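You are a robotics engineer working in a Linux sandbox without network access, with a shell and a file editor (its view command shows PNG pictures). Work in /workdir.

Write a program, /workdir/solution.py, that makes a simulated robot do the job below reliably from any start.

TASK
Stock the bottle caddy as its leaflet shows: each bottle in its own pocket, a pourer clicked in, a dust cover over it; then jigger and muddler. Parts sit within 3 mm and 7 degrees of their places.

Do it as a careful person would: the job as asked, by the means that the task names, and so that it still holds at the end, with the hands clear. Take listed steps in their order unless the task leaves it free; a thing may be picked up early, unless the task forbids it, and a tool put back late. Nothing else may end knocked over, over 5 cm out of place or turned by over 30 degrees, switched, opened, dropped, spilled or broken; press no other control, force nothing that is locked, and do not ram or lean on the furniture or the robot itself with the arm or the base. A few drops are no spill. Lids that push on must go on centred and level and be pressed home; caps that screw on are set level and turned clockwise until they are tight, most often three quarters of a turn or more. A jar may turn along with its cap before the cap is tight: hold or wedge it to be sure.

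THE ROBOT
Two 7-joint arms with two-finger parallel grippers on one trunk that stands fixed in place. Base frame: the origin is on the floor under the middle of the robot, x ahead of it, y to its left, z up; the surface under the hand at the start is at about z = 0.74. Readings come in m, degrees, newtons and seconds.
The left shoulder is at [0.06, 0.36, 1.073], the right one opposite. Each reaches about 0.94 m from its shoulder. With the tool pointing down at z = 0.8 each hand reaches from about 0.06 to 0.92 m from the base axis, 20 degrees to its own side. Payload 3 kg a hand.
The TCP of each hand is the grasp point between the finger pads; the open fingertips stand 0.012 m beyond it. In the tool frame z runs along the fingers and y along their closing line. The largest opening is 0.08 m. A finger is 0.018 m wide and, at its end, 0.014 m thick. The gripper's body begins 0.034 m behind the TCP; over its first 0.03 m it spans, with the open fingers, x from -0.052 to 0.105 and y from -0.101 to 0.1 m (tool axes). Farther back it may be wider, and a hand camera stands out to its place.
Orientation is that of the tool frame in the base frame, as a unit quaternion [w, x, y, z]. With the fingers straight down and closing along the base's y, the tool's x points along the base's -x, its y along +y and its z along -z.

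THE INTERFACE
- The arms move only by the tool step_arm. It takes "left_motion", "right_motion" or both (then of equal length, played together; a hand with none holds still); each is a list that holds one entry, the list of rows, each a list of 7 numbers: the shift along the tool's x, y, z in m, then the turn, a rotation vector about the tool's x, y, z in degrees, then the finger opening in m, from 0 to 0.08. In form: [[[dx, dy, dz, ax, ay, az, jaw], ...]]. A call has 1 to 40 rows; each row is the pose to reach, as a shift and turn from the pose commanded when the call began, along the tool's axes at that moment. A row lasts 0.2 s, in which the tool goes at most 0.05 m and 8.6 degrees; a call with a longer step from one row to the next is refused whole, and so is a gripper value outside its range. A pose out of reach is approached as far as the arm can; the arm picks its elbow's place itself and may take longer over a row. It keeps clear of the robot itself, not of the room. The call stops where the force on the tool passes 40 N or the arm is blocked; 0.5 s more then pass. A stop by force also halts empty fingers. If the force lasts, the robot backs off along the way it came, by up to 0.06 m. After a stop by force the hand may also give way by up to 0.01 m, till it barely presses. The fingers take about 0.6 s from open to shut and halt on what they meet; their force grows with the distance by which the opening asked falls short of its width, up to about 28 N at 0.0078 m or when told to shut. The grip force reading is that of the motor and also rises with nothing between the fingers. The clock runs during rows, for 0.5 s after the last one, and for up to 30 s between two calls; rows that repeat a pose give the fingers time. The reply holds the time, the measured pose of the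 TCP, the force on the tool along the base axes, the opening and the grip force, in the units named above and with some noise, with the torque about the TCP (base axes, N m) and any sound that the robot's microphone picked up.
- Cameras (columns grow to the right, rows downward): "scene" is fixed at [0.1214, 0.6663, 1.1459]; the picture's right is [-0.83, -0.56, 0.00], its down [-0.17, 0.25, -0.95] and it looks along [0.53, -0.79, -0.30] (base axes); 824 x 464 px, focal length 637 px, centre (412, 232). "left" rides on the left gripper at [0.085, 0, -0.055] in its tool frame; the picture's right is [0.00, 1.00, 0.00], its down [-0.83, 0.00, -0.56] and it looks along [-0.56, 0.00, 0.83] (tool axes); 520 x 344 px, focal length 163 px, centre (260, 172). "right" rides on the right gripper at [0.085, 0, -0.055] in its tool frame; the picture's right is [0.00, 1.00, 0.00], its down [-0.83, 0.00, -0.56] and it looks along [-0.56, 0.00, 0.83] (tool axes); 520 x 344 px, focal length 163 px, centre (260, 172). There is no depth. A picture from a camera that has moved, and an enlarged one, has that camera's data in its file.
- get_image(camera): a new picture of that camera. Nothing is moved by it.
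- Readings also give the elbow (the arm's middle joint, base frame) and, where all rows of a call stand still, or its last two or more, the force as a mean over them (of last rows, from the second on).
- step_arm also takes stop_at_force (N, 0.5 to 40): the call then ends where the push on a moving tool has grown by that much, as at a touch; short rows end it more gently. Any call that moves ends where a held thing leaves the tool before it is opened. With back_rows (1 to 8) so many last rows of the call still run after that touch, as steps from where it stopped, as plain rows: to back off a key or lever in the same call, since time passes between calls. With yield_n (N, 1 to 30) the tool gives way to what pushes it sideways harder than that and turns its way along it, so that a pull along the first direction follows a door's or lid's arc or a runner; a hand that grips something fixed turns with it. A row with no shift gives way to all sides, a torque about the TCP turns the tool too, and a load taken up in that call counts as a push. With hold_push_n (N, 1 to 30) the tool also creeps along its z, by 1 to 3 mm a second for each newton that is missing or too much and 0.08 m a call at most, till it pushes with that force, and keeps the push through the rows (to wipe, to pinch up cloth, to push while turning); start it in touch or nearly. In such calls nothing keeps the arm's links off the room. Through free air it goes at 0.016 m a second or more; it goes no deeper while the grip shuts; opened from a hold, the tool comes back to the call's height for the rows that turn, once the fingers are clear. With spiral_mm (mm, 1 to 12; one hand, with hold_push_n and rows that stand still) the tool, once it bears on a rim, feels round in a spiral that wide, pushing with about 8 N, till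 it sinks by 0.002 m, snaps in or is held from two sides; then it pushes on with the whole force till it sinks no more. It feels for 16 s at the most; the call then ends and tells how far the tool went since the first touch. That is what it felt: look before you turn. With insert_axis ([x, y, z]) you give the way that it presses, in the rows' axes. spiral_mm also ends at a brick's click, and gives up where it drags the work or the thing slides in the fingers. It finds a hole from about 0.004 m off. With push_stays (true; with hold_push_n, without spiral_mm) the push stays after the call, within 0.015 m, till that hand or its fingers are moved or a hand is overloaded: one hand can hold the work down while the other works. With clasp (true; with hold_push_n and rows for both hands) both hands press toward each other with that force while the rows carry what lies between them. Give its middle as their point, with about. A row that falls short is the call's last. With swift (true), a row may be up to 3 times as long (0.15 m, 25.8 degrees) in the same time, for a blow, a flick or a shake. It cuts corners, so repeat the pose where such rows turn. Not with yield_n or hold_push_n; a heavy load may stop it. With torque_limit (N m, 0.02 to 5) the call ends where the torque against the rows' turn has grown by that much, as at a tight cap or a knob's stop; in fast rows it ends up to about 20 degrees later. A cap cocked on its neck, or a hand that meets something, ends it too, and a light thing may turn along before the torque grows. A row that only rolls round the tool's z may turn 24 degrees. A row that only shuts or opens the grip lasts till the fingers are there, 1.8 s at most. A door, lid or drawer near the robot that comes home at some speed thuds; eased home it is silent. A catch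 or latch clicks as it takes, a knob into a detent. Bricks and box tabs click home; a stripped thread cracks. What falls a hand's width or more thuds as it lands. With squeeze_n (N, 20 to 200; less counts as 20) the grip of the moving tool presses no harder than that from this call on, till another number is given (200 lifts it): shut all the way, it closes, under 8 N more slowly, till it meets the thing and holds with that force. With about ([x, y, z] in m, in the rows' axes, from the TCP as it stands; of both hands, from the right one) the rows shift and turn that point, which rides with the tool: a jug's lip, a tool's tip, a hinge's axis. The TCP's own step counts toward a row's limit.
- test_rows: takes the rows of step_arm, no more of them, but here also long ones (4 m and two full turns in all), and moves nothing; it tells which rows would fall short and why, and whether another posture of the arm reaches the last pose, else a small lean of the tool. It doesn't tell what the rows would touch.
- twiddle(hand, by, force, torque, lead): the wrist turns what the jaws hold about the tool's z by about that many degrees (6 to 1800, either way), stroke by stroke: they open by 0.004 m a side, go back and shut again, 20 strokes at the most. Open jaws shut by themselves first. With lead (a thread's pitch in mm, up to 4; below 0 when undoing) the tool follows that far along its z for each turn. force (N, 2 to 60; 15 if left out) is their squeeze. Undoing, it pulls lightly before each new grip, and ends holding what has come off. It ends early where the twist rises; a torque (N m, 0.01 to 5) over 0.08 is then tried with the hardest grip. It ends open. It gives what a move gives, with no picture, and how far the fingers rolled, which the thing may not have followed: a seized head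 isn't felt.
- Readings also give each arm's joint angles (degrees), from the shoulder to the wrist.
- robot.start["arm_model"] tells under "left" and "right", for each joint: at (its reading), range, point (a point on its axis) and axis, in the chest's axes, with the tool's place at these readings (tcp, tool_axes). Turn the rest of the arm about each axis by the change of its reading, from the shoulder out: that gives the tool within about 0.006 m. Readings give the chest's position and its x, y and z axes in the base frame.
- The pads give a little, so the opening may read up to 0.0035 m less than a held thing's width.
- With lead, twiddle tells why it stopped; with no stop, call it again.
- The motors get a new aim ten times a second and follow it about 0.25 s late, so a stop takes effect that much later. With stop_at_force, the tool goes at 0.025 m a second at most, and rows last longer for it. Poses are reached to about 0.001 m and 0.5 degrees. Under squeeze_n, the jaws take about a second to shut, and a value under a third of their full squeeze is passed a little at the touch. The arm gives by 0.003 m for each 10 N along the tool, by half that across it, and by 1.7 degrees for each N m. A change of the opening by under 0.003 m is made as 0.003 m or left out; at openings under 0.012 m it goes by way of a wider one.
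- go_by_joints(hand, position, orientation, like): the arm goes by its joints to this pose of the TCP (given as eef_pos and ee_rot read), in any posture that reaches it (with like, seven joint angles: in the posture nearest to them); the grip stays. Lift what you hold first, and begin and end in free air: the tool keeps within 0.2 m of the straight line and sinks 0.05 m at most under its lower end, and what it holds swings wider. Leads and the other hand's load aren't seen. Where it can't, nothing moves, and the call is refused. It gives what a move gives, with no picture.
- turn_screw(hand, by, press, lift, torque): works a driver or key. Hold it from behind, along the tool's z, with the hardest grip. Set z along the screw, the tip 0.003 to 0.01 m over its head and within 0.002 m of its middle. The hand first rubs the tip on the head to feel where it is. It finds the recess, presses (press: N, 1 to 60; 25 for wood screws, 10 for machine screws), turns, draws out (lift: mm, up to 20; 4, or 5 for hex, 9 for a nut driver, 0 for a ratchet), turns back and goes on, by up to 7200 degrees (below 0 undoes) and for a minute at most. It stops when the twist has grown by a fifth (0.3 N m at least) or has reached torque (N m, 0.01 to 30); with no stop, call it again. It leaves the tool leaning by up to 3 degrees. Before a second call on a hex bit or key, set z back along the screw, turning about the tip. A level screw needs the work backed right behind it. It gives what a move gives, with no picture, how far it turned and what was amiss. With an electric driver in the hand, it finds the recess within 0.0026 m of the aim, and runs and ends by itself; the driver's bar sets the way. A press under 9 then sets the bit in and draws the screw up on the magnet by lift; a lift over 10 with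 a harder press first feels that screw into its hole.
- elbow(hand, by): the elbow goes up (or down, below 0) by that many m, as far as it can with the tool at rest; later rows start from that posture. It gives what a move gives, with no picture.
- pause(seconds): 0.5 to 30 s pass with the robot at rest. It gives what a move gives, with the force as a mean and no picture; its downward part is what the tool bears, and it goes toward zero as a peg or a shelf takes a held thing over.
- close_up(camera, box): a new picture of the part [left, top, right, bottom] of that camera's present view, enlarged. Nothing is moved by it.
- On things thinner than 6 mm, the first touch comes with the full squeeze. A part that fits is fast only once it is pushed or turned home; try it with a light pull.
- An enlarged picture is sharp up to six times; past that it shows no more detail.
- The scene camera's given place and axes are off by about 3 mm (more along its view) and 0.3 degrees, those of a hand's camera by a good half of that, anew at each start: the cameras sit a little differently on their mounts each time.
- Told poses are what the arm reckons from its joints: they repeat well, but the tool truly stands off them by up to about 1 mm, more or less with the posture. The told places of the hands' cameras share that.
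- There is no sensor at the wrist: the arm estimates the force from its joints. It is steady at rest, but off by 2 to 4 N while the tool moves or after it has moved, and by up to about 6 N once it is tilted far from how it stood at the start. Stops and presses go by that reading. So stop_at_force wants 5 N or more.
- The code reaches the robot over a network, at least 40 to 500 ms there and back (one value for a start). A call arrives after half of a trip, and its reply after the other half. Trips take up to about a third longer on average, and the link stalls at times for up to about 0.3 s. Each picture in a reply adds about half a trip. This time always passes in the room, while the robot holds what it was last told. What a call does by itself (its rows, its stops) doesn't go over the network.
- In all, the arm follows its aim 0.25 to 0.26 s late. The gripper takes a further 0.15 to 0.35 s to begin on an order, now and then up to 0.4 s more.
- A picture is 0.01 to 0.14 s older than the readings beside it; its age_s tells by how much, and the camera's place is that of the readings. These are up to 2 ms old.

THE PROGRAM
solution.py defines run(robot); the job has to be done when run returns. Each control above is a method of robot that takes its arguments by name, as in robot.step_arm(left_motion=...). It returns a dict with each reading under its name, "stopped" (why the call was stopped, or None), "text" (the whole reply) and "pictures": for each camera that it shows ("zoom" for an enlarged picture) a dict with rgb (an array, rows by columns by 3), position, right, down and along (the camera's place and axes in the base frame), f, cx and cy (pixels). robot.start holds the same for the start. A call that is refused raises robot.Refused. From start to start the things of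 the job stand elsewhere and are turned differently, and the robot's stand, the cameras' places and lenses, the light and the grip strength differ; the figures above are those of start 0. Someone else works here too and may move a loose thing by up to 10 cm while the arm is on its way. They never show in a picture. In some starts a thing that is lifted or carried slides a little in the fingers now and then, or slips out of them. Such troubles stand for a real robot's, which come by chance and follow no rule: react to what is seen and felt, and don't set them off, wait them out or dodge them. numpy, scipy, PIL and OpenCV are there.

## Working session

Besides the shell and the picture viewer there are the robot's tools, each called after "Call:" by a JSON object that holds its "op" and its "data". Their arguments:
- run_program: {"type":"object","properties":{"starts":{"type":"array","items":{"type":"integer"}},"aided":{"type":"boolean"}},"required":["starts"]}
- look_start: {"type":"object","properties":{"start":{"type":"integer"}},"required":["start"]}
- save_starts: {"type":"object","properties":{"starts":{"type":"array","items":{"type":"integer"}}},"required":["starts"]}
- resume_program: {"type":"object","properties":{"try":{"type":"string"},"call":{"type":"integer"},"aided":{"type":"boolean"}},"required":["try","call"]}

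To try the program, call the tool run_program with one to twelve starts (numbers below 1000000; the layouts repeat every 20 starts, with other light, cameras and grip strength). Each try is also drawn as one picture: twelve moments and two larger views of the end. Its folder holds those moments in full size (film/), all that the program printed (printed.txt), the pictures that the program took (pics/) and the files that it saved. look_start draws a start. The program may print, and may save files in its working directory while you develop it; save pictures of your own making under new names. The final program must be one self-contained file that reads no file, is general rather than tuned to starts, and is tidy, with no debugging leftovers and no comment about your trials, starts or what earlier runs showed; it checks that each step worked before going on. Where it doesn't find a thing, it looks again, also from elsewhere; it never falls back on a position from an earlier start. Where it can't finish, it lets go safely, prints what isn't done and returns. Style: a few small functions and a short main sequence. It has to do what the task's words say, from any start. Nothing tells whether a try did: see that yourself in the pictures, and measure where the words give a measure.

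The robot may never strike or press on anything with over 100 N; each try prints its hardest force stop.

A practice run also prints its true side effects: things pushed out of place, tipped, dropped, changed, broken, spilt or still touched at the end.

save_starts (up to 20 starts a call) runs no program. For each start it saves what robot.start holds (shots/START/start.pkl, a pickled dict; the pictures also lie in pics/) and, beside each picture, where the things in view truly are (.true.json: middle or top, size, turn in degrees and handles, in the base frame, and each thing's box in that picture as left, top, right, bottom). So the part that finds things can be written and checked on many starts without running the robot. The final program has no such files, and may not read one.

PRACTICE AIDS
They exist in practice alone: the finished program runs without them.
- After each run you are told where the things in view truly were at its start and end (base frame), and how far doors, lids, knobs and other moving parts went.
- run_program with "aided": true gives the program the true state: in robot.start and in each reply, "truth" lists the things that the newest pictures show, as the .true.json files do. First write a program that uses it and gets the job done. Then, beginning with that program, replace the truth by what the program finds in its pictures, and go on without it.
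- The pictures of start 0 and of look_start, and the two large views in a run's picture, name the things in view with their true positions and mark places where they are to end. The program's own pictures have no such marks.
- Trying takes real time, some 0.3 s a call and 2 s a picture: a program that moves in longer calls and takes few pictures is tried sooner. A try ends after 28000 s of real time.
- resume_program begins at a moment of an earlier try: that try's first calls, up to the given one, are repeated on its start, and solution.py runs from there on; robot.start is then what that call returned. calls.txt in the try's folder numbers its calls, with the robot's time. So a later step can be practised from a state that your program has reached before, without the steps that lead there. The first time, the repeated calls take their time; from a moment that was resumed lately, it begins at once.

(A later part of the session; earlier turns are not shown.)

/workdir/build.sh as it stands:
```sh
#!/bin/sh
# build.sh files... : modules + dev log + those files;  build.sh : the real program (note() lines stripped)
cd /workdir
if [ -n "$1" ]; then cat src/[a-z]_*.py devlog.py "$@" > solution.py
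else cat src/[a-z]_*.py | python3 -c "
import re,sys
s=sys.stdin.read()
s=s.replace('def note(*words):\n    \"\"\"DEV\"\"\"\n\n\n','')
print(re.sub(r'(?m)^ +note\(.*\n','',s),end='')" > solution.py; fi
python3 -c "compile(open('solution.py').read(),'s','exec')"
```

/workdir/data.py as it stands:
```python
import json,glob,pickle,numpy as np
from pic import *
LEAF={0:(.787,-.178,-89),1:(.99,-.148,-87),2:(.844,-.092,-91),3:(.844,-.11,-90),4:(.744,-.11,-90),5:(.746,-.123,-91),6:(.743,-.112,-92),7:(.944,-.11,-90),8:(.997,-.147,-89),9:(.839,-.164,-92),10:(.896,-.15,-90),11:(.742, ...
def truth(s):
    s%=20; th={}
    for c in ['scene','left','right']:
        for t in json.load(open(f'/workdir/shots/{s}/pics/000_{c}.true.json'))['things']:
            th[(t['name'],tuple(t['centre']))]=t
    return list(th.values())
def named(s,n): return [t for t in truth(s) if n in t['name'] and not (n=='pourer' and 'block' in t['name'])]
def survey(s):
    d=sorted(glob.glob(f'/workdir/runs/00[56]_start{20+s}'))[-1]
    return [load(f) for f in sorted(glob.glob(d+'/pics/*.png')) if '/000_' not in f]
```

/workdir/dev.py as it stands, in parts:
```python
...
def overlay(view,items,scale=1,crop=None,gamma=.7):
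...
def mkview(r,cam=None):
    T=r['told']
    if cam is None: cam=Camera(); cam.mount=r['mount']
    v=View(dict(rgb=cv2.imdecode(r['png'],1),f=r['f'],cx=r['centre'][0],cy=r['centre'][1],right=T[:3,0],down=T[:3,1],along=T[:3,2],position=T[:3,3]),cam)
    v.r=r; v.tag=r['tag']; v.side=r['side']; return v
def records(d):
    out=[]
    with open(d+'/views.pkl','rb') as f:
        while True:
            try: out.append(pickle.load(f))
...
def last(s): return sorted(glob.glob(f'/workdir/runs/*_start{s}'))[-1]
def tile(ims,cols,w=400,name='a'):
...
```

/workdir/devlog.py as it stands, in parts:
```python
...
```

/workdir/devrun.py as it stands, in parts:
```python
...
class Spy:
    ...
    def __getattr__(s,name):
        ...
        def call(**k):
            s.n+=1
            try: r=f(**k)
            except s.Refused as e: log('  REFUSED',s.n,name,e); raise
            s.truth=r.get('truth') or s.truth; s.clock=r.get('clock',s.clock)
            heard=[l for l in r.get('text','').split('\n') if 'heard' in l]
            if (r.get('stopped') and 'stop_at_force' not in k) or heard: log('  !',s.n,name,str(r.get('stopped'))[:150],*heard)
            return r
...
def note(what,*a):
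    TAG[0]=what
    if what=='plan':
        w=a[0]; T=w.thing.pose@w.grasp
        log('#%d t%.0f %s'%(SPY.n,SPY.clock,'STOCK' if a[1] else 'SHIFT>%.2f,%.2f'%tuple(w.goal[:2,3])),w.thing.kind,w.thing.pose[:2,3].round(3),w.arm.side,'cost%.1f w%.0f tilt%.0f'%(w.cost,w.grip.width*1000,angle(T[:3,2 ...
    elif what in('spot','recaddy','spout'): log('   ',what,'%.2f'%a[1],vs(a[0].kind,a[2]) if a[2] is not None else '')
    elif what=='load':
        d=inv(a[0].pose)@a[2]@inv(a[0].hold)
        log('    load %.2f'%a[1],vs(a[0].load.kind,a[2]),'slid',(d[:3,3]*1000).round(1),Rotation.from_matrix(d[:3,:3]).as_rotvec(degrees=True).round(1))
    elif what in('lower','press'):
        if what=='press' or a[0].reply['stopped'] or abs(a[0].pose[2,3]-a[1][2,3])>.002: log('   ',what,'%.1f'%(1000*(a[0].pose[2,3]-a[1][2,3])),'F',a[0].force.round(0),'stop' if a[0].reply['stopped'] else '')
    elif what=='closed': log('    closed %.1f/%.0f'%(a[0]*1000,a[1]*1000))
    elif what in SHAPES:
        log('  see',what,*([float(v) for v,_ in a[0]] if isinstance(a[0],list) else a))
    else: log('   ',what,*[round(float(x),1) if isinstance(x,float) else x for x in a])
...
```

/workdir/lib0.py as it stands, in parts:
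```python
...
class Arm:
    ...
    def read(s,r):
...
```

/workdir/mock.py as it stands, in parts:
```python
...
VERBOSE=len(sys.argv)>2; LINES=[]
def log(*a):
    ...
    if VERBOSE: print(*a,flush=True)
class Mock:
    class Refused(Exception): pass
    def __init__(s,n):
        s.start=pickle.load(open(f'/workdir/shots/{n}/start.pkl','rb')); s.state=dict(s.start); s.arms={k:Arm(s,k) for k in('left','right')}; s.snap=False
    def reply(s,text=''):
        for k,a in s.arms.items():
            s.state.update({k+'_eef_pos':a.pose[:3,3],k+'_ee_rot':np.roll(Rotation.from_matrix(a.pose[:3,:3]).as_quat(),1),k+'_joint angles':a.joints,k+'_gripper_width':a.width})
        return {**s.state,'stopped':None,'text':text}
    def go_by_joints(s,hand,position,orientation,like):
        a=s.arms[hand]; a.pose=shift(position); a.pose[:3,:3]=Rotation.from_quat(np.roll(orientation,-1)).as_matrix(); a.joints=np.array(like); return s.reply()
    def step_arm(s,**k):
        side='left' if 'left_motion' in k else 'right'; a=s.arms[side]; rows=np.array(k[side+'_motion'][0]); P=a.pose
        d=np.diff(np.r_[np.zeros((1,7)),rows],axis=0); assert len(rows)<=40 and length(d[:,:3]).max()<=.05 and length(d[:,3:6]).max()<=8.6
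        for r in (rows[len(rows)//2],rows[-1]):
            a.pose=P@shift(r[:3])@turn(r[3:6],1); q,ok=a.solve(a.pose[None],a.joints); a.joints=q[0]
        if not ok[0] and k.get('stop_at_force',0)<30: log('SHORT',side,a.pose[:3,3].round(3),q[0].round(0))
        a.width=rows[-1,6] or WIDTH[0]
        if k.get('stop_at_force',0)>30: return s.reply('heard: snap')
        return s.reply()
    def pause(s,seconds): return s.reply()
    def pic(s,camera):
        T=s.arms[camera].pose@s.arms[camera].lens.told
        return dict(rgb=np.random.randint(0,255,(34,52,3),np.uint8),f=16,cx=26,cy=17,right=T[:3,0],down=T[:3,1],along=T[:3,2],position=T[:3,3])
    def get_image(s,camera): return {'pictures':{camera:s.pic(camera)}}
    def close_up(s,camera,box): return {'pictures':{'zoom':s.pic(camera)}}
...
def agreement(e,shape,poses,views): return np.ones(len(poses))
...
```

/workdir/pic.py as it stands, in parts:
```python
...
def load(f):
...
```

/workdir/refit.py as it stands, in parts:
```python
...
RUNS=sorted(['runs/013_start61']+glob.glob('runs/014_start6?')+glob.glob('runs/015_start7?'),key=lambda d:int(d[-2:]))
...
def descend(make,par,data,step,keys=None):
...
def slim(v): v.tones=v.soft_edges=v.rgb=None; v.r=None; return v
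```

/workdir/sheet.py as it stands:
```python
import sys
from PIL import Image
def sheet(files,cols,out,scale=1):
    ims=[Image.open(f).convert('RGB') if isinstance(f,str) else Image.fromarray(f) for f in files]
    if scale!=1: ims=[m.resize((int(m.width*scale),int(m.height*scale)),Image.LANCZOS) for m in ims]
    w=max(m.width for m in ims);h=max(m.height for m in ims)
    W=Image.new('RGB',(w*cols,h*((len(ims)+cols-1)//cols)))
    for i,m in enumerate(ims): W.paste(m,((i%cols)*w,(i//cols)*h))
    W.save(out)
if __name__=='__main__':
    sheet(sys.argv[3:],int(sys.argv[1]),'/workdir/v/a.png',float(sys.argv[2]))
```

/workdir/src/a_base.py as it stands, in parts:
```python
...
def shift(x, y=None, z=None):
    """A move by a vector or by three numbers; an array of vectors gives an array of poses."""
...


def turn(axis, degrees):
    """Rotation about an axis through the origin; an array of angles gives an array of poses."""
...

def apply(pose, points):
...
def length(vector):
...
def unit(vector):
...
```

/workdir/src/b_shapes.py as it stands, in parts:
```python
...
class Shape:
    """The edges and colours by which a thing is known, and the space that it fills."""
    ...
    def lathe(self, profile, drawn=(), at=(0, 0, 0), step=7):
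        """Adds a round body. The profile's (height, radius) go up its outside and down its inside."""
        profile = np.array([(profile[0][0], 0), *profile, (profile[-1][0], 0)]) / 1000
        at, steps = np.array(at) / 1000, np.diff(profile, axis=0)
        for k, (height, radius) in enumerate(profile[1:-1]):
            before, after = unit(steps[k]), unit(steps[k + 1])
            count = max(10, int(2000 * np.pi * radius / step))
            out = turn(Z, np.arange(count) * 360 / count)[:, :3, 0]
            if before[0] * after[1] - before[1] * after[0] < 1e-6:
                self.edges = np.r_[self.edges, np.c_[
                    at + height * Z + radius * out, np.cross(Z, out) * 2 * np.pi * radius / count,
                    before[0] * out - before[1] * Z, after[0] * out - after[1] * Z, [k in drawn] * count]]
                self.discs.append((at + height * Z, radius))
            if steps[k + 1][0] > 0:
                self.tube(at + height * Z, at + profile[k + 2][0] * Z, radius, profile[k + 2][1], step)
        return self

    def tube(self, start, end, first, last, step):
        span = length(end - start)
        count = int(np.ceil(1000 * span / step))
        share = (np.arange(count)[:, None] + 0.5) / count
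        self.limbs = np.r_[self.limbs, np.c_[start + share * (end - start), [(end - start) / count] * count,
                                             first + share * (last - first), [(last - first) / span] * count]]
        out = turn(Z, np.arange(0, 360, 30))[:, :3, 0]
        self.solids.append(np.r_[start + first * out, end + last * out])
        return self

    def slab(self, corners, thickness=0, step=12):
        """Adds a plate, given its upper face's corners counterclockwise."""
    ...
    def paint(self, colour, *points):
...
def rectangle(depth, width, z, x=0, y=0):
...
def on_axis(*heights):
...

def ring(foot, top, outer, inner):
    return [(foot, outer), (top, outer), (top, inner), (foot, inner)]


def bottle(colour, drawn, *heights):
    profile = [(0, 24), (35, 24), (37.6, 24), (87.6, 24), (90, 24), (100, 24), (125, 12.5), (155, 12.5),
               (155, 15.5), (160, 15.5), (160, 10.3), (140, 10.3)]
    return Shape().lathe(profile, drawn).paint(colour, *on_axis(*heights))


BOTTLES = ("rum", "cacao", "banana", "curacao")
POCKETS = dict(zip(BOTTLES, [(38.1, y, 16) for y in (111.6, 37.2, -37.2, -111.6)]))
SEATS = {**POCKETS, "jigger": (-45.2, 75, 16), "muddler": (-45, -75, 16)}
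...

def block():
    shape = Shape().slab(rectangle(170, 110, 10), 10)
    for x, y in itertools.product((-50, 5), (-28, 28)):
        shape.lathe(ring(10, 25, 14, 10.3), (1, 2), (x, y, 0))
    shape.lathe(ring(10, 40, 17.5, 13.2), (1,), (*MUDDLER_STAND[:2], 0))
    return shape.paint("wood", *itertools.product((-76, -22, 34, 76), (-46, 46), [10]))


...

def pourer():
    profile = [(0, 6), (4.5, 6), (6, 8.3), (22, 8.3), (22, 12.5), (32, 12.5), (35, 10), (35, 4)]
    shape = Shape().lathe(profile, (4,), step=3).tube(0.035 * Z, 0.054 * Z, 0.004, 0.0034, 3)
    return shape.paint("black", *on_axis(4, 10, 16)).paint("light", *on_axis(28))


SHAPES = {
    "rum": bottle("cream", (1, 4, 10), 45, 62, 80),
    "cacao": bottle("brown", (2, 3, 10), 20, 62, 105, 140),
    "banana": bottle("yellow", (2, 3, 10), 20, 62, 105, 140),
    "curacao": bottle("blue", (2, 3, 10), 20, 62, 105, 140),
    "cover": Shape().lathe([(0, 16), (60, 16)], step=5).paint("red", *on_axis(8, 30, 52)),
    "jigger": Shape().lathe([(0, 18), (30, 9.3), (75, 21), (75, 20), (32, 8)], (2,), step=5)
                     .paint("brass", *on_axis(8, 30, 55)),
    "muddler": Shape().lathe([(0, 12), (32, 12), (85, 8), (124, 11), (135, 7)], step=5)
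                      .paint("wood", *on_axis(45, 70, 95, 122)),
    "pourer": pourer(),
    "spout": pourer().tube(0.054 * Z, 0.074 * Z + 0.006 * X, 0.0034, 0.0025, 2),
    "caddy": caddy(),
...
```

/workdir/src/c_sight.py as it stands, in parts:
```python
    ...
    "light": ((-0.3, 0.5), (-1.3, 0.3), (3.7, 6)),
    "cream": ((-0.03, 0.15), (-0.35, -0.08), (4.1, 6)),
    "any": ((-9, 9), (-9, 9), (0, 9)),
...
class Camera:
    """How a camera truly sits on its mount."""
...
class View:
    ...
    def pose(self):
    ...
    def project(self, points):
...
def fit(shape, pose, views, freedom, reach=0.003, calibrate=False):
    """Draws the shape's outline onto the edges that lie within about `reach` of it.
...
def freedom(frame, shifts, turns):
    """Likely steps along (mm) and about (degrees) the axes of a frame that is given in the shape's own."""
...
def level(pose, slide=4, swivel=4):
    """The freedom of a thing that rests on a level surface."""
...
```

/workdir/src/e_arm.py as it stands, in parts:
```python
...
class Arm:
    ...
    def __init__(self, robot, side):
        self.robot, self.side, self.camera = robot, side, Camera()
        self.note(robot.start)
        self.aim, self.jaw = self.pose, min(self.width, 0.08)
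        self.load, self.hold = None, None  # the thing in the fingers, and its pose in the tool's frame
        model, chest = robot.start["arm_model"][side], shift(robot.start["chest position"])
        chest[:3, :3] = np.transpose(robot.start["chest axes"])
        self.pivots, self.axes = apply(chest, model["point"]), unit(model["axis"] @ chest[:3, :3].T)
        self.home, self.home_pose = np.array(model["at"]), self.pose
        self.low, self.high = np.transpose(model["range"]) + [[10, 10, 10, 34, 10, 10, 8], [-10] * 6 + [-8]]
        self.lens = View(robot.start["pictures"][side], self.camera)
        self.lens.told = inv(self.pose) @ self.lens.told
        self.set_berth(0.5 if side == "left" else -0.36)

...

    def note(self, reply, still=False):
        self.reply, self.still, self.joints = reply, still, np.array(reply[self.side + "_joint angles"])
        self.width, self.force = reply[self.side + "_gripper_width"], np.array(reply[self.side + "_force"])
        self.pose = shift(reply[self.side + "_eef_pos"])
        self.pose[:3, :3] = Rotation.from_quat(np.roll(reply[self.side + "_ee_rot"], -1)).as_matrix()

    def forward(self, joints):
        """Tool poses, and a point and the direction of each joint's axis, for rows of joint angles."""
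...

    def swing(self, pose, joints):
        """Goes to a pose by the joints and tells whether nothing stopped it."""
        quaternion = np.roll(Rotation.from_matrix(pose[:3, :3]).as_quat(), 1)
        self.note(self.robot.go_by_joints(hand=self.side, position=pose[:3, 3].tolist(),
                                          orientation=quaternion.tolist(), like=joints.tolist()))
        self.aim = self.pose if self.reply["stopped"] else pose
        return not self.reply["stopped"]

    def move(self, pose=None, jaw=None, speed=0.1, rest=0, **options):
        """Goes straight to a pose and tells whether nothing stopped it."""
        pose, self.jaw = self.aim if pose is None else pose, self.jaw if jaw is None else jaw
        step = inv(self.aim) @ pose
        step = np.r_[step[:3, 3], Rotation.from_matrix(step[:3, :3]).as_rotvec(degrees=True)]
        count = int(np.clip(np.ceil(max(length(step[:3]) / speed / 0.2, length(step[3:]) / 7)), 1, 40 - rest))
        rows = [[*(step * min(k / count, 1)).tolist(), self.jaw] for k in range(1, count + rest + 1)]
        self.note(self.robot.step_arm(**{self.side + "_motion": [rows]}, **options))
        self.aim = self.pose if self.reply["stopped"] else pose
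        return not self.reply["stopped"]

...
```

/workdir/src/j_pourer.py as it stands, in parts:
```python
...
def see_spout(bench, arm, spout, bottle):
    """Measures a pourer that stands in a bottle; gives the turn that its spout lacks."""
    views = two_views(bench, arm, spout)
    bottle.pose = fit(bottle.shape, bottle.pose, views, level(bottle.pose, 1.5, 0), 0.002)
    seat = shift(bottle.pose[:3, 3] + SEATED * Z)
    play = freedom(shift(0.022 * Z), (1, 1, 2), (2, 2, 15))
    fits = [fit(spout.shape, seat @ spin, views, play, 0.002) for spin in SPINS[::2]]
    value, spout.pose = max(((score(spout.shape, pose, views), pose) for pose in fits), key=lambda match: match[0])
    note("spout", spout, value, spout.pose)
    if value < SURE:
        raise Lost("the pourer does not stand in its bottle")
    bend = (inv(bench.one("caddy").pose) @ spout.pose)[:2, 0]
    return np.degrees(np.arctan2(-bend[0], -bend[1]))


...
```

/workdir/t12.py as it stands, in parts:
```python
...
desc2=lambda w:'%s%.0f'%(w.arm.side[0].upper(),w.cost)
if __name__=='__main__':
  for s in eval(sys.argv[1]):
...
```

```bash
cd /workdir && python3 - <<'EOF'
p='src/b_shapes.py'; s=open(p).read()
old=s[s.index('POCKETS = dict'):s.index('def block')]
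new='''POCKETS = dict(zip(BOTTLES, [(38.1, y, 16) for y in (111, 37, -37, -111)]))
SEATS = {**POCKETS, "jigger": (-45, 74, 16), "muddler": (-45, -74, 16)}
MUDDLER_STAND = (60, 0, 10)


def caddy():
    shape = Shape().slab(rectangle(146.7, 302.1, 16), 14.6)
    for (x, y, z), colour in zip(POCKETS.values(), ("white", None, "yellow", "blue")):
        shape.lathe(ring(z, 47.8, 28.2), (1,), (x, y, 0), 9).paint("black", (x, y, 43))
        if colour:
            shape.slab(rectangle(13.6, 56.5, z, 1.4, y), step=6).paint(colour, (1.4, y - 25, z), (1.4, y + 25, z))
    shape.lathe(ring(16, 24, 21.2), (1,), (*SEATS["jigger"][:2], 0))
    return shape.lathe(ring(16, 50, 15.5), (1,), (*SEATS["muddler"][:2], 0))


'''
s=s.replace(old,new)
s=s.replace('''def ring(foot, top, outer, inner):
    return [(foot, outer), (top, outer), (top, inner), (foot, inner)]''','''def ring(foot, top, radius):
    """The profile of a socket with a chamfered mouth."""
    return [(foot, radius), (top, radius), (top - 2.5, radius - 2.4), (foot, radius - 2.4)]''')
s=s.replace("ring(10, 25, 14, 10.3), (1, 2)","ring(10, 25, 13.5), (1,)").replace("ring(10, 40, 17.5, 13.2)","ring(10, 40, 17)")
open(p,'w').write(s)
EOF
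cat >> refit.py <<'EOF'
def calibrated(d):
    th,m=pickle.load(open(d+'/bench.pkl','rb')); C=[P for k,P in th if k=='caddy'][0]; R=[r for r in records(d) if r['tag']=='tour']; out=[]
    for side in('right','left'):
        cam=Camera(); rs=[r for r in R if r['side']==side]; V=[mkview(r,cam) for r in rs]
        K=[V[i] for i,r in enumerate(rs) if (i+1==len(rs) or not np.allclose(rs[i+1]['eef'],r['eef'],atol=1e-3)) and abs(r['eef'][1,3]-C[1,3])<.2]
        fit(SHAPES['caddy'],C,K,level(C),.006,True); out+=V; m[side]=cam.mount
    pickle.dump((th,m),open(d+'/bench.pkl','wb'))
    return out
EOF
cat > t19.py <<'EOF'
exec(open('refit.py').read())
def mb(drawn): return lambda p: Shape().lathe([(0,p['r']),(p['l0'],p['r']),(p['l1'],p['r']),(p['l2'],p['r']),(p['l3'],p['r']),(p['sh'],p['r']),(p['nk'],p['nr']),(p['lp'],p['nr']),(p['lp'],p['lr']),(160,p['lr']),(160,p['br']),(140,p['br'])],drawn)
B=dict(r=24,l0=35,l1=37.6,l2=87.6,l3=90,sh=100,nk=125,nr=12.5,lp=155,lr=15.5,br=10.3)
JOBS={'rum':(mb((1,4,10)),dict(B),['rum']),'bottle':(mb((2,3,10)),dict(B),['cacao','banana','curacao']),
 'cover':(lambda p:Shape().lathe([(0,p['r0']),(p['h'],p['r1'])],step=5),dict(r0=16,r1=16,h=60),['cover']),
 'jigger':(lambda p:Shape().lathe([(0,p['r0']),(p['w'],p['wr']),(p['h'],p['r1']),(p['h'],p['r2']),(32,8)],(2,),step=5),dict(r0=18,w=30,wr=9.3,h=75,r1=21,r2=20),['jigger']),
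 'muddler':(lambda p:Shape().lathe([(0,12),(p['a'],p['ar']),(p['b'],p['br']),(p['c'],p['cr']),(p['h'],p['hr'])],step=5),dict(a=32,ar=12,b=85,br=8,c=124,cr=11,h=135,hr=7),['muddler']),
 'block':(lambda p:__import__('functools').reduce(lambda s,a:s.lathe(ring(10,p['h'],p['r']),(1,),(p[a[0]],a[1]*p['y'],0)),itertools.product(('x0','x1'),(-1,1)),Shape().slab(rectangle(p['D'],p['W'],10),10-p['F']).lathe(ring(10,p['mh'],p['mr']),(1,),(p['mx'],0,0))),dict(D=170,W=110,F=0,h=25,r=13.5,x0=-50,x1=5,y=28,mh=40,mr=17,mx=60),['block'])}
D={k:[] for k in JOBS}
for d in RUNS[int(sys.argv[1])::2]:
    V=[slim(v) for v in calibrated(d)]; th=pickle.load(open(f'v/things{int(d[-2:])%20}.pkl','rb'))
    for j,(mk,par,kinds) in JOBS.items():
        for k,P in th:
            if k in kinds:
                vs=sorted([v for v in V if v.project(apply(P,[(0,0,.05)]))[1][0]],key=lambda v:-v.f/length(v.pose[:3,3]-P[:3,3]))[:4]
                if vs: D[j].append([P,vs])
for j,(mk,par,kinds) in JOBS.items():
    for it in range(3):
        S=mk(par)
        for e in D[j]: e[0]=fit(S,e[0],e[1],level(e[0]),.002)
        descend(mk,par,D[j],.3)
    print(j,par,flush=True)
EOF
(timeout 570 python3 t19.py 0 > o1.txt 2>&1 &); timeout 570 python3 t19.py 1 >o2.txt 2>&1; sleep 10; cat o1.txt o2.txt | tr -d "'"
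```

```text
rum {r: 23.99, l0: 35.63, l1: 39.12, l2: 86.45, l3: 91.1, sh: 101.59, nk: 126.24, nr: 12.54, lp: 154.64, lr: 15.49, br: 10.25}
bottle {r: 24.0, l0: 36.56, l1: 39.33, l2: 88.25, l3: 89.83, sh: 100.51, nk: 126.53, nr: 12.21, lp: 155.02, lr: 15.44, br: 10.16}
cover {r0: 16.09, r1: 15.69, h: 59.15}
jigger {r0: 17.77, w: 31.06, wr: 9.01, h: 73.97, r1: 20.55, r2: 18.62}
muddler {a: 34.02, ar: 12.23, b: 85.1, br: 7.81, c: 124.76, cr: 10.89, h: 135.15, hr: 7.0}
block {D: 168.27, W: 108.94, F: -0.84, h: 27.63, r: 13.74, x0: -49.98, x1: 5.11, y: 28.04, mh: 39.55, mr: 17.56, mx: 60.2}
rum {r: 24.07, l0: 37.51, l1: 37.16, l2: 86.14, l3: 88.5, sh: 100.96, nk: 126.04, nr: 12.52, lp: 154.7, lr: 15.48, br: 10.19}
bottle {r: 23.99, l0: 36.55, l1: 39.32, l2: 88.55, l3: 88.15, sh: 100.46, nk: 126.03, nr: 12.19, lp: 154.91, lr: 15.37, br: 10.15}
cover {r0: 15.99, r1: 15.7, h: 59.26}
jigger {r0: 17.86, w: 29.57, wr: 8.96, h: 74.76, r1: 20.02, r2: 19.38}
muddler {a: 33.69, ar: 12.34, b: 84.06, br: 7.86, c: 124.76, cr: 10.84, h: 135.11, hr: 7.0}
block {D: 168.3, W: 108.94, F: 0.6, h: 27.7, r: 13.72, x0: -50.04, x1: 5.05, y: 28.03, mh: 39.67, mr: 17.53, mx: 60.08}
```

```bash
cd /workdir && python3 - <<'EOF'
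p='src/b_shapes.py'; s=open(p).read()
s=s.replace('''[(0, 24), (35, 24), (37.6, 24), (87.6, 24), (90, 24), (100, 24), (125, 12.5), (155, 12.5),
               (155, 15.5), (160, 15.5), (160, 10.3), (140, 10.3)]''','''[(0, 24), (36, 24), (39, 24), (88, 24), (90, 24), (100.5, 24), (126, 12.4), (155, 12.4),
               (155, 15.5), (160, 15.5), (160, 10.2), (140, 10.2)]''')
s=s.replace("[(0, 16), (60, 16)]","[(0, 16), (59.4, 15.7)]")
s=s.replace("[(0, 18), (30, 9.3), (75, 21), (75, 20), (32, 8)]","[(0, 17.8), (30, 9), (74.5, 20.5), (74.5, 19.3), (32, 8)]")
s=s.replace("[(0, 12), (32, 12), (85, 8), (124, 11), (135, 7)]","[(0, 12), (34, 12.2), (85, 7.8), (125, 10.9), (135, 7)]")
s=s.replace("rectangle(170, 110, 10)","rectangle(168.3, 109, 10)").replace("ring(10, 25, 13.5)","ring(10, 27.7, 13.7)").replace("ring(10, 40, 17)","ring(10, 39.6, 17.5)")
open(p,'w').write(s)
p='src/c_sight.py'; s=open(p).read()
s=s.replace('"cream": ((-0.03, 0.15), (-0.35, -0.08), (4.1, 6))','"cream": ((-0.03, 0.17), (-0.38, -0.08), (3.4, 6))')
open(p,'w').write(s)
EOF
./build.sh devrun.py
```

```text
(no output)
```

Call:
{"op": "run_program", "data": {"starts": [10], "aided": true}}

```text
start 10: the program ran to its end; ended at 450 s after 256 calls; force stops 0; side effects: bc pourer is still touched; picture: runs/019_start10/film.png
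truly, at the start (base frame, m): bottle caddy middle [0.692, -0.16, 0.765], turned -90.0 degrees; white rum bottle middle [0.567, 0.042, 0.82], turned 46.0 degrees; dust cover middle [0.479, -0.283, 0.77], turned 92.0 degrees; cacao liqueur bottle middle [0.71, 0.053, 0.82], turned 70.0 degrees; dust cover middle [0.529, -0.459, 0.77], turned 116.0 degrees; banana liqueur bottle middle [0.566, -0.187, 0.82], turned -20.0 degrees; dust cover middle [0.539, -0.088, 0.77], turned 72.0 degrees; blue curacao bottle middle [0.695, 0.168, 0.82], turned 77.0 degrees; dust cover middle [0.652, -0.53, 0.77], turned 151.0 degrees; brass jigger middle [0.572, 0.131, 0.777], turned -68.0 degrees; beech muddler middle [0.744, -0.407, 0.817], turned -78.0 degrees; pourer middle [0.473, -0.522, 0.752], turned 94.0 degrees; pourer middle [0.541, -0.35, 0.752], turned -58.0 degrees; pourer middle [0.738, -0.498, 0.752], turned 143.0 degrees; pourer middle [0.58, -0.277, 0.752], turned 1.0 degrees; cream charger middle [0.64, 0.28, 0.782], turned -90.0 degrees
truly, at the end (base frame, m): bottle caddy middle [0.692, -0.16, 0.765], turned -90.0 degrees; white rum bottle middle [0.729, -0.049, 0.836], turned 46.0 degrees; dust cover middle [0.479, -0.283, 0.77], turned 92.0 degrees; cacao liqueur bottle middle [0.731, -0.123, 0.836], turned 85.0 degrees; dust cover middle [0.529, -0.459, 0.77], turned 116.0 degrees; banana liqueur bottle middle [0.73, -0.197, 0.836], turned 40.0 degrees; dust cover middle [0.539, -0.088, 0.77], turned 72.0 degrees; blue curacao bottle middle [0.73, -0.271, 0.836], turned 92.0 degrees; dust cover middle [0.652, -0.53, 0.77], turned 151.0 degrees; brass jigger middle [0.572, 0.131, 0.777], turned -68.0 degrees; beech muddler middle [0.744, -0.407, 0.817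], turned -78.0 degrees; pourer middle [0.473, -0.522, 0.752], turned 94.0 degrees; pourer middle [0.729, -0.049, 0.931], turned -94.0 degrees; pourer middle [0.738, -0.498, 0.752], turned 143.0 degrees; pourer middle [0.58, -0.276, 1.007], turned -76.0 degrees; pourer drying block middle [0.685, -0.42, 0.76], turned -78.0 degrees
```

```bash
cd /workdir && grep -v "^  see" $(ls -d runs/*_start10 | tail -1)/log.txt
```

```text
#71 t86 STOCK rum [0.567 0.042] right cost0.0 w25 tilt0
    spot 0.27 e[0.5 0.8 0.0] tilt0.0/0
    closed 25.4/25
    load 0.24 e[0.6 0.5 0.6] tilt0.1/0 slid [-0.2 -0.  -0.2] [ 0.  0. -0.]
    recaddy 0.36 e[0.7 0.5 0.0] tilt0.0/0
    spot 0.22 e[0.7 0.5 -0.0] tilt0.0/0
#93 t155 STOCK cacao [0.71  0.053] right cost0.3 w25 tilt0
    spot 0.37 e[0.9 1.0 0.0] tilt0.0/0
    closed 23.9/25
    load 0.26 e[0.8 0.9 0.5] tilt0.2/0 slid [ 0.1 -0.2 -0.6] [ 0.1 -0.2  0.2]
    recaddy 0.19 e[0.6 0.5 -0.0] tilt0.0/0
    spot 0.29 e[0.7 0.6 -0.0] tilt0.0/0
#115 t192 STOCK banana [ 0.566 -0.187] right cost0.0 w25 tilt0
    spot 0.33 e[0.9 0.3 0.0] tilt0.0/0
    closed 23.9/25
    load 0.34 e[0.1 1.2 0.5] tilt0.2/0 slid [ 0.4  0.  -0.3] [-0.1 -0.   0. ]
    recaddy 0.17 e[0.2 0.1 -0.0] tilt0.0/0
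    spot 0.33 e[0.5 0.6 -0.0] tilt0.0/0
#137 t226 STOCK curacao [0.695 0.168] right cost0.7 w25 tilt15
    spot 0.40 e[0.6 1.3 0.0] tilt0.0/0
    closed 24.8/25
    load 0.30 e[0.6 1.3 0.4] tilt0.2/0 slid [-0.3  0.1 -0.3] [0.2 0.  0.1]
    recaddy 0.13 e[0.1 0.0 -0.0] tilt0.0/0
    spot 0.28 e[0.9 0.9 -0.0] tilt0.0/0
#159 t264 STOCK pourer [ 0.561 -0.382] right cost3.7 w25 tilt30
    spot 0.12 e[2.3 2.2 0.5] tilt90.0/90 yaw118/-58
    closed 23.7/25
    load 0.18 e[0.3 0.4 0.6] tilt0.9/2 yaw-15/168 slid [-1.   0.2  0.8] [ 0.2  0.8 -0.4]
    recaddy 0.25 e[-0.3 0.2 -0.0] tilt0.0/0
    spout 0.15 e[-0.3 0.6 0.7] tilt1.1/0 yaw172/170
    wanted 98.4
    pinch right 0.0 98.4 98.4
    closed 7.8/8
    spout 0.16 e[-0.2 1.0 -0.1] tilt0.9/0 yaw-83/-90
    wanted -6.6
    pinch right 0.0 -6.6 -6.6
    closed 7.8/8
    spout 0.15 e[-0.5 1.1 0.6] tilt1.1/0 yaw-93/-97
    wanted 2.7
    pinch right 0.0 2.7 2.7
    closed 7.8/8
  ! 234 step_arm None heard: snap
    press -5.6 F [-5. -2. 29.] 
    spout 0.16 e[0.2 0.9 -0.3] tilt1.0/0 yaw-88/-94
    wanted -2.0
#244 t422 STOCK pourer [ 0.618 -0.276] left cost3.7 w25 tilt30
    spot 0.18 e[-0.2 0.6 0.5] tilt90.0/90 yaw-179/1
    closed 23.7/25
  REFUSED 256 go_by_joints it found no way there; nothing moved
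END calls 256 clock 449.2 real 311
```

```bash
cd /workdir && python3 - <<'EOF'
exec(open('dev.py').read())
R=records(last(10)); print([(i,r['tag']) for i,r in enumerate(R) if i>48])
V=[mkview(r) for r in R[-9:-1]]
ims=[]
for v,yaw in zip(V,(170,170,-90,-90,-97,-97,-94,-94)):
    P=shift(.7295,-.0485,.8945)@turn(Z,yaw); S=SHAPES['spout']
    P=fit(S,P,[v],freedom(np.eye(4),(1,1,1),(0,0,0)))
    c=v.project(apply(P,[(0,0,.046)]))[0][0]
    im=overlay(v,[(S,P)],2); ims.append(cv2.getRectSubPix(im,(400,560),tuple(map(float,c*2))))
tile(ims,4,300)
EOF
```

```text
[(49, 'lower'), (50, 'plan'), (51, 'closed'), (52, 'load'), (53, 'lower'), (54, 'plan'), (55, 'closed'), (56, 'load'), (57, 'lower'), (58, 'plan'), (59, 'closed'), (60, 'load'), (61, 'lower'), (62, 'lower'), (63, 'closed'), (64, 'closed'), (65, 'closed'), (66, 'closed'), (67, 'press'), (68, 'press'), (69, 'plan')]
```

View /workdir/v/a.png

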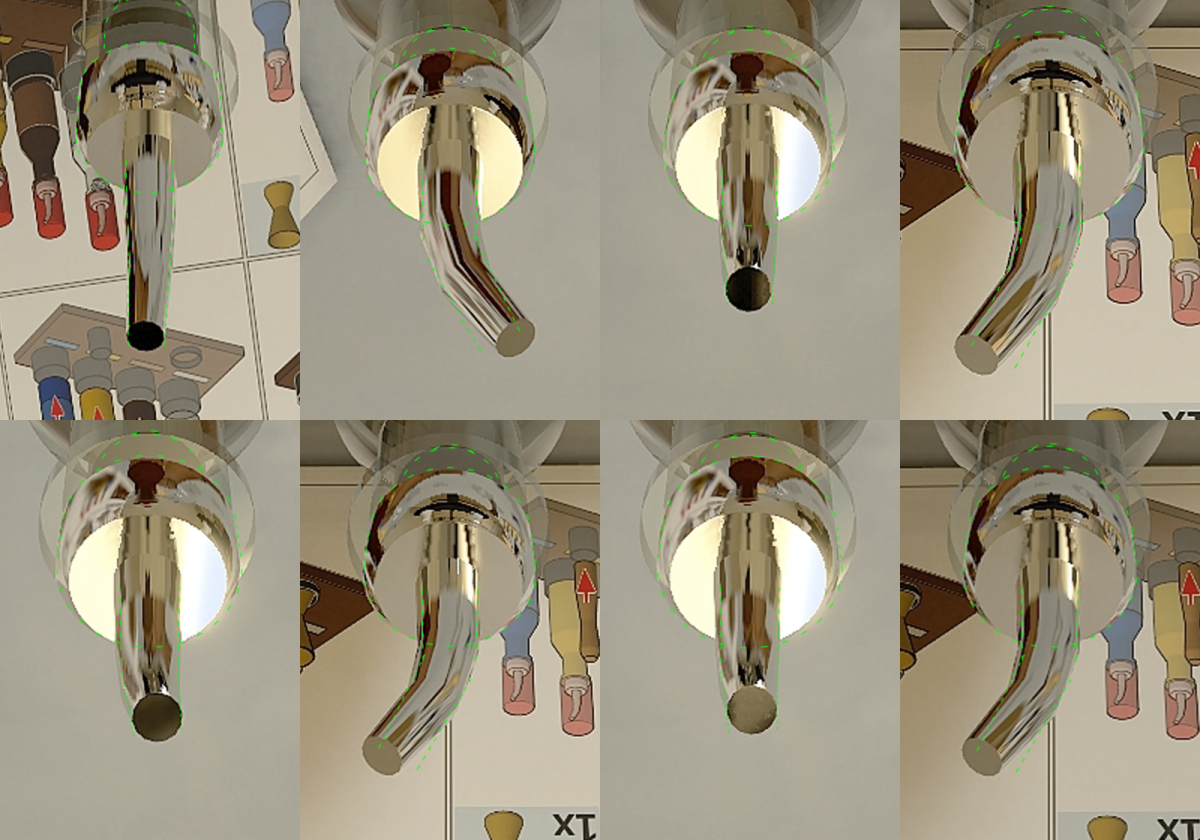

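```bash
cd /workdir && python3 - <<'EOF'
p='src/b_shapes.py'; s=open(p).read()
old=s[s.index('            count = max(10, int(2000'):s.index('    def tube')]
new='''            if before[0] * after[1] - before[1] * after[0] < 1e-6:
                self.rim(at + height * Z, Z, radius, before, after, k in drawn, step)
                self.discs.append((at + height * Z, radius))
            if steps[k + 1][0] > 0:
                self.tube(at + height * Z, at + profile[k + 2][0] * Z, radius, profile[k + 2][1], step)
        return self

    def rim(self, middle, axis, radius, before, after, drawn, step):
        """Adds a circular edge between two stretches of a profile."""
        count = max(10, int(2000 * np.pi * radius / step))
        out = turn(axis, np.arange(count) * 360 / count)[:, :3, 1]
        self.edges = np.r_[self.edges, np.c_[middle + radius * out, np.cross(axis, out) * 2 * np.pi * radius / count,
                                             before[0] * out - before[1] * axis, after[0] * out - after[1] * axis, [drawn] * count]]
        return self

'''
s=s.replace(old,new); open(p,'w').write(s)
EOF
cat > t20.py <<'EOF'
exec(open('refit.py').read())
def mk(p,cork=False):
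    prof=[(0,6),(4.5,6),(6,8.3),(22,8.3)]*cork+[(22,p['r0']),(p['c1'],p['r1']),(p['c2'],p['r2']),(p['c3'],p['r3']),(p['c3'],p['q0'])]
    s=Shape().lathe(prof,(len(prof)-2,),step=1.5)
    pts=np.array([(0,0,p['c3']),(p['x1'],0,p['s1']),(p['x2'],0,p['s2']),(p['x3'],0,p['s3'])])/1000; r=np.array([p['q0'],p['q1'],p['q2'],p['q3']])/1000
    for k in range(3): s.tube(pts[k],pts[k+1],r[k],r[k+1],1.5)
    return s.rim(pts[3],turn(Y,p['a'])[:3,2],r[3],(1,0),(0,-1),True,.6)
par=dict(r0=12.5,c1=31,r1=12.5,c2=34,r2=11.5,c3=36,r3=9.8,q0=4,x1=0,s1=54,q1=3.5,x2=2.3,s2=63,q2=2.9,x3=8,s3=73,q3=2.2,a=30)
R=records(last(10)); V=[mkview(r) for r in R[-9:-1]]
data=[[shift(.7295,-.0485,z)@turn(Z,yaw),V[2*i:2*i+2]] for i,(yaw,z) in enumerate(((170,.895),(-90,.895),(-97,.895),(-94,.894)))]
if __name__=='__main__':
  for it in range(8):
    S=mk(par)
    for e in data: e[0]=fit(S,e[0],e[1],freedom(np.eye(4),(1,1,0),(0,0,0)),.0015)
    descend(mk,par,data,.3 if it<5 else .1,[k for k in par if k!='a']); descend(mk,par,data,3,['a'])
  print(str(par).replace("'",'')); S=mk(par)
  for P,vs in data:
    for tl in (0,2):
      Q=fit(S,P@turn(Z,10),vs,freedom(shift(.022*Z),(1,1,2),(tl,tl,15)),.002); d=inv(P)@Q
      print((d[:3,3]*1000).round(1),Rotation.from_matrix(d[:3,:3]).as_rotvec(degrees=True).round(1),agreement(edge_evidence,S,Q[None],vs).round(2),end=' ')
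    print()
  ims=[]
  for P,vs in data[:2]:
    for v in vs:
      c=v.project(apply(P,[(0,0,.046)]))[0][0]; ims.append(cv2.getRectSubPix(overlay(v,[(S,P)],2),(400,560),tuple(map(float,c*2))))
  tile(ims,4,300)
EOF
python3 t20.py
```

```text
{r0: 11.84, c1: 31.83, r1: 12.51, c2: 31.12, r2: 10.66, c3: 35.26, r3: 10.46, q0: 4.55, x1: 0.54, s1: 54.84, q1: 3.71, x2: 2.42, s2: 63.4, q2: 3.17, x3: 7.61, s3: 73.28, q3: 2.51, a: 29.12}
[0. 0. 0.] [0.  0.  0.4] [0.33] [0.  0.2 0.1] [0.3 0.  2.3] [0.33] 
[-0.   0.  -0.1] [ 0.  0. -0.] [0.32] [ 0.1  0.1 -0.2] [ 0.2 -0.1  0.9] [0.33] 
[0.1 0.  0.4] [0.  0.  0.2] [0.31] [0.2 0.4 0.4] [ 0.5 -0.1  2.3] [0.31] 
[ 0.  0. -0.] [ 0.   0.  -0.3] [0.33] [ 0.   0.1 -0. ] [ 0.1 -0.   0.1] [0.33] 
```

View /workdir/v/a.png

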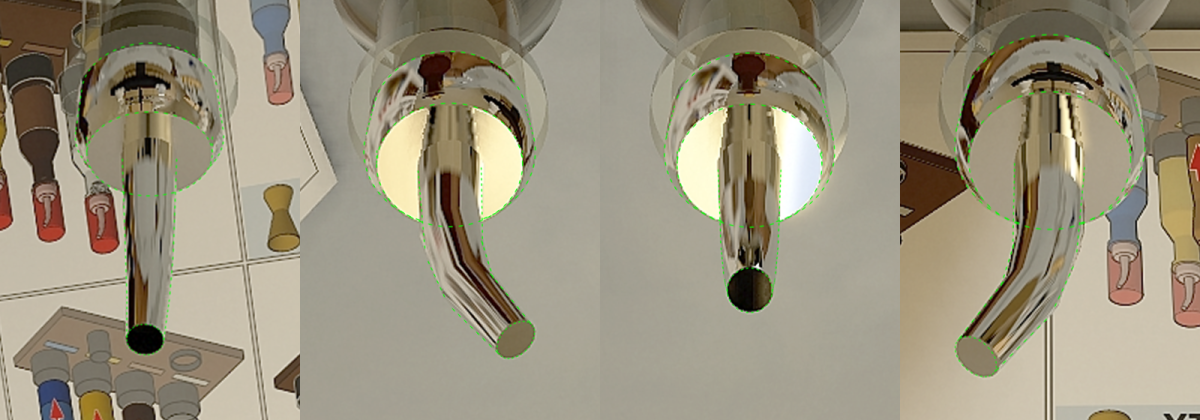

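```bash
cd /workdir && python3 - <<'EOF'
p='src/b_shapes.py'; s=open(p).read()
old=s[s.index('def pourer():'):s.index('SHAPES = {')]
new='''def pourer():
    """A pourer as far as it looks the same from all sides."""
    profile = [(0, 6), (4.5, 6), (6, 8.3), (22, 8.3), (22, 12), (27, 12.5), (32, 12.3), (35.3, 10.4), (35.3, 4.4)]
    shape = Shape().lathe(profile, (4, 7), step=3).tube(0.0353 * Z, 0.054 * Z, 0.0044, 0.0037, 3)
    return shape.paint("black", *on_axis(4, 10, 16)).paint("light", *on_axis(28))


def spout():
    """A pourer whose spout is bent toward x."""
    start, knee, tip = np.array([(0.5, 0, 54), (2.4, 0, 63.4), (7.6, 0, 73.3)]) / 1000
    shape = pourer().tube(start, knee, 0.0037, 0.0032, 1.5).tube(knee, tip, 0.0032, 0.0025, 1.5)
    shape.spots = []
    return shape.rim(tip, unit(tip - knee), 0.0025, (1, 0), (0, -1), True, 0.6).paint("any", *on_axis(28))


'''
s=s.replace(old,new).replace('"spout": pourer().tube(0.054 * Z, 0.074 * Z + 0.006 * X, 0.0034, 0.0025, 2),','"spout": spout(),')
open(p,'w').write(s)
p='src/j_pourer.py'; s=open(p).read()
s=s.replace("freedom(shift(0.022 * Z), (1, 1, 2), (2, 2, 15))","freedom(np.eye(4), (1, 1, 2), (0, 0, 15))")
open(p,'w').write(s)
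s=open('mock.py').read()
s=s.replace("a=s.arms[hand]; a.pose=shift(position)","a=s.arms[hand]; swinglog(a,np.array(like)); a.pose=shift(position)")
s=s.replace("class Mock:",'''def swinglog(a,q):
    T=a.forward(np.linspace(a.joints,q,30))[0][:,:3,3]; u=unit(T[-1]-T[0]); d=T-T[0]
    if VERBOSE: print('     swing',a.side[0],(q-a.joints).round(0),'off %.2f sink %.2f'%(length(d-np.outer(d@u,u)).max(),min(T[0,2],T[-1,2])-T[:,2].min()),T[-1].round(2))
class Mock:''')
open('mock.py','w').write(s)
EOF
python3 mock.py "[10]" v | grep -E "swing|#" | sed -n 8,32p
```

```text
#44 t0 STOCK banana [ 0.567 -0.188] right cost0.0 w25 tilt0
     swing r [ -1. -29.  -0.  44.  -0. -15.  59.] off 0.01 sink 0.00 [ 0.57 -0.19  0.96]
     swing r [ -5.  25.   0. -37.   0.  13. -65.] off 0.01 sink 0.00 [ 0.73 -0.2   0.96]
#66 t0 STOCK curacao [0.697 0.169] right cost0.7 w25 tilt15
     swing r [ 26.  22.   0. -33.   1.  -4.  40.] off 0.03 sink 0.00 [0.7  0.17 0.96]
     swing r [-36. -35.   1.  54.  13. -13. -56.] off 0.05 sink 0.00 [ 0.73 -0.27  1.08]
#88 t0 STOCK pourer [ 0.56  -0.383] right cost3.7 w25 tilt30
     swing r [  3. -28.  -5.  41. -68.  -8.  -9.] off 0.01 sink 0.00 [ 0.55 -0.36  0.95]
     swing r [ 86.  67. -78. -29.  36. -39. 151.] off 0.15 sink 0.14 [ 0.73 -0.05  1.1 ]
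     swing r [-61. -26.  74. -19. -26.  35.   2.] off 0.12 sink 0.12 [ 0.73 -0.05  1.13]
     swing r [  -6.   12.    4.  -27.   29.   34. -112.] off 0.01 sink 0.00 [ 0.73 -0.05  1.04]
     swing r [ -0.   0.   0.  -0.   0.   0. -11.] off 0.00 sink 0.00 [ 0.73 -0.05  1.02]
     swing r [ 1. -0. -1.  0.  0. -0. -0.] off 0.00 sink 0.00 [ 0.73 -0.05  1.02]
     swing r [ 0. -0. -0.  0. -0. -0. 90.] off 0.00 sink 0.00 [ 0.73 -0.05  1.01]
#137 t0 STOCK pourer [ 0.617 -0.277] left cost3.6 w25 tilt30
     swing r [-41. -98.   0.  83.   0.  15. -41.] off 0.14 sink 0.00 [ 0.3  -0.43  1.15]
     swing l [ 88. 110.  -7. -89. -26. -36. -78.] off 0.28 sink 0.00 [ 0.59 -0.28  0.89]
     swing l [ 19.   5. -48.  28.   1. -45. 189.] off 0.05 sink 0.04 [ 0.73 -0.12  1.01]
     swing l [-35.  -6.  48. -22.   4.  35. -23.] off 0.04 sink 0.04 [ 0.73 -0.12  1.07]
     swing l [ -12.    1.    9.   -2.   43.    2. -104.] off 0.01 sink 0.01 [ 0.73 -0.12  1.04]
     swing l [-60. -98.  -5.  83. -23.  35.  25.] off 0.20 sink 0.00 [0.3  0.5  1.15]
     swing r [ 36.  91.  -0. -73.  -0. -18.  -2.] off 0.12 sink 0.00 [ 0.73 -0.12  1.02]
     swing r [-17.  -2.  23.   0. -13.  -1. -23.] off 0.01 sink 0.01 [ 0.73 -0.12  1.02]
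     swing r [ -0.  -0.   0.   0.  -0.  -0. -90.] off 0.00 sink 0.00 [ 0.73 -0.12  1.01]
     swing r [ -0.   0.   0.  -0.   0.   0. -60.] off 0.00 sink 0.00 [ 0.73 -0.12  1.02]
```

```bash
cd /workdir && ls runs/019_start10/film | tr '\n' ' '; python3 - <<'EOF'
import cv2
im=cv2.imread('runs/019_start10/film.png'); print(im.shape); h=im.shape[0]
cv2.imwrite('v/a.png',cv2.resize(im,None,fx=.7,fy=.7,interpolation=cv2.INTER_AREA))
EOF
```

```text
00_0s.png 01_23s.png 02_41s.png 03_66s.png 04_84s.png 05_143s.png 06_170s.png 07_213s.png 08_253s.png 09_314s.png 10_370s.png 11_450s.png (1000, 1280, 3)
```

View /workdir/v/a.png

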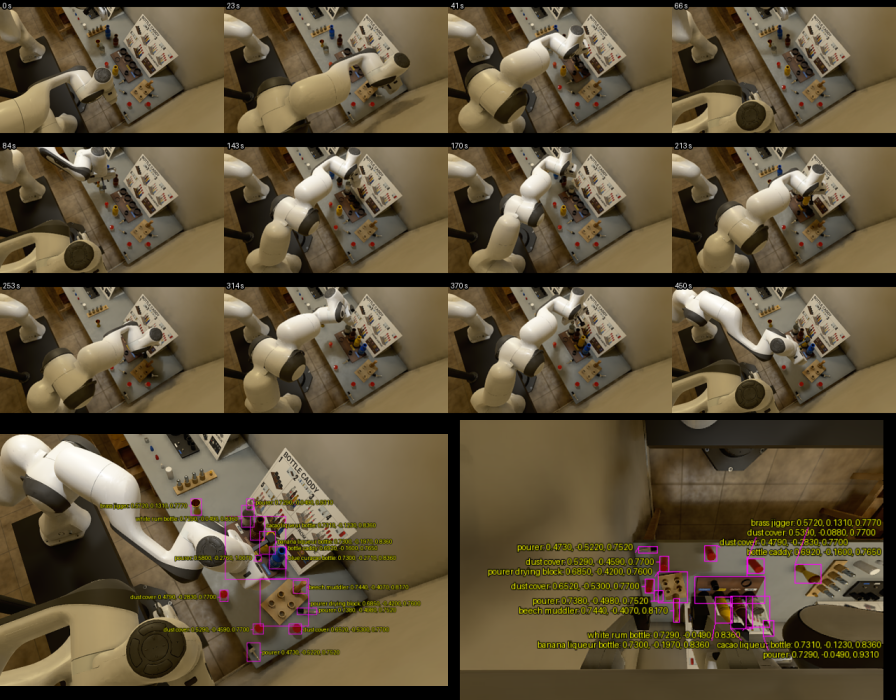

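```bash
cd /workdir && python3 - <<'EOF'
p='src/e_arm.py'; s=open(p).read()
old=s[s.index('    def swing('):s.index('    def move(')]
new='''    def swing(self, pose, joints):
        """Goes to a pose by the joints, in short stages, and tells whether nothing stopped it."""
        stages = np.linspace(self.joints, joints, 2 + int(abs(joints - self.joints).max() / 60))[1:]
        for stage, like in zip([*self.forward(stages)[0][:-1], pose], stages):
            quaternion = np.roll(Rotation.from_matrix(stage[:3, :3]).as_quat(), 1)
            note("swing", self, like)
            self.note(self.robot.go_by_joints(hand=self.side, position=stage[:3, 3].tolist(),
                                              orientation=quaternion.tolist(), like=like.tolist()))
            self.aim = self.pose if self.reply["stopped"] else stage
            if self.reply["stopped"]:
                return False
        return True

'''
s=s.replace(old,new).replace("def note(self,","def read(self,").replace("self.note(","self.read(")
open(p,'w').write(s)
p='devrun.py'; s=open(p).read()
s=s.replace("    TAG[0]=what\n","    if what=='swing': SPY.like=(a[0].joints.round(0),a[1].round(0)); return\n    TAG[0]=what\n").replace("log('  REFUSED',s.n,name,e)","log('  REFUSED',s.n,name,e,s.like)").replace("s.n=0;","s.n=0; s.like=0;")
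open(p,'w').write(s)
EOF
./build.sh devrun.py; python3 mock.py "[10]"
```

```text
10  ruR0 caR0 SHORT right [0.712 0.054 1.138] [ 32.  60.  -0.  40.   0. 105. -13.] baR0 cuR0 poR3,r0 poL3,r0,r0 (pouw8)R11 poR2,r0,r0 (pouw8)R13 poR2,r0,r0 coR0 coR0 coR1 coR1 jiR0 muR0 END calls 566 clock 0.0 real 28
```

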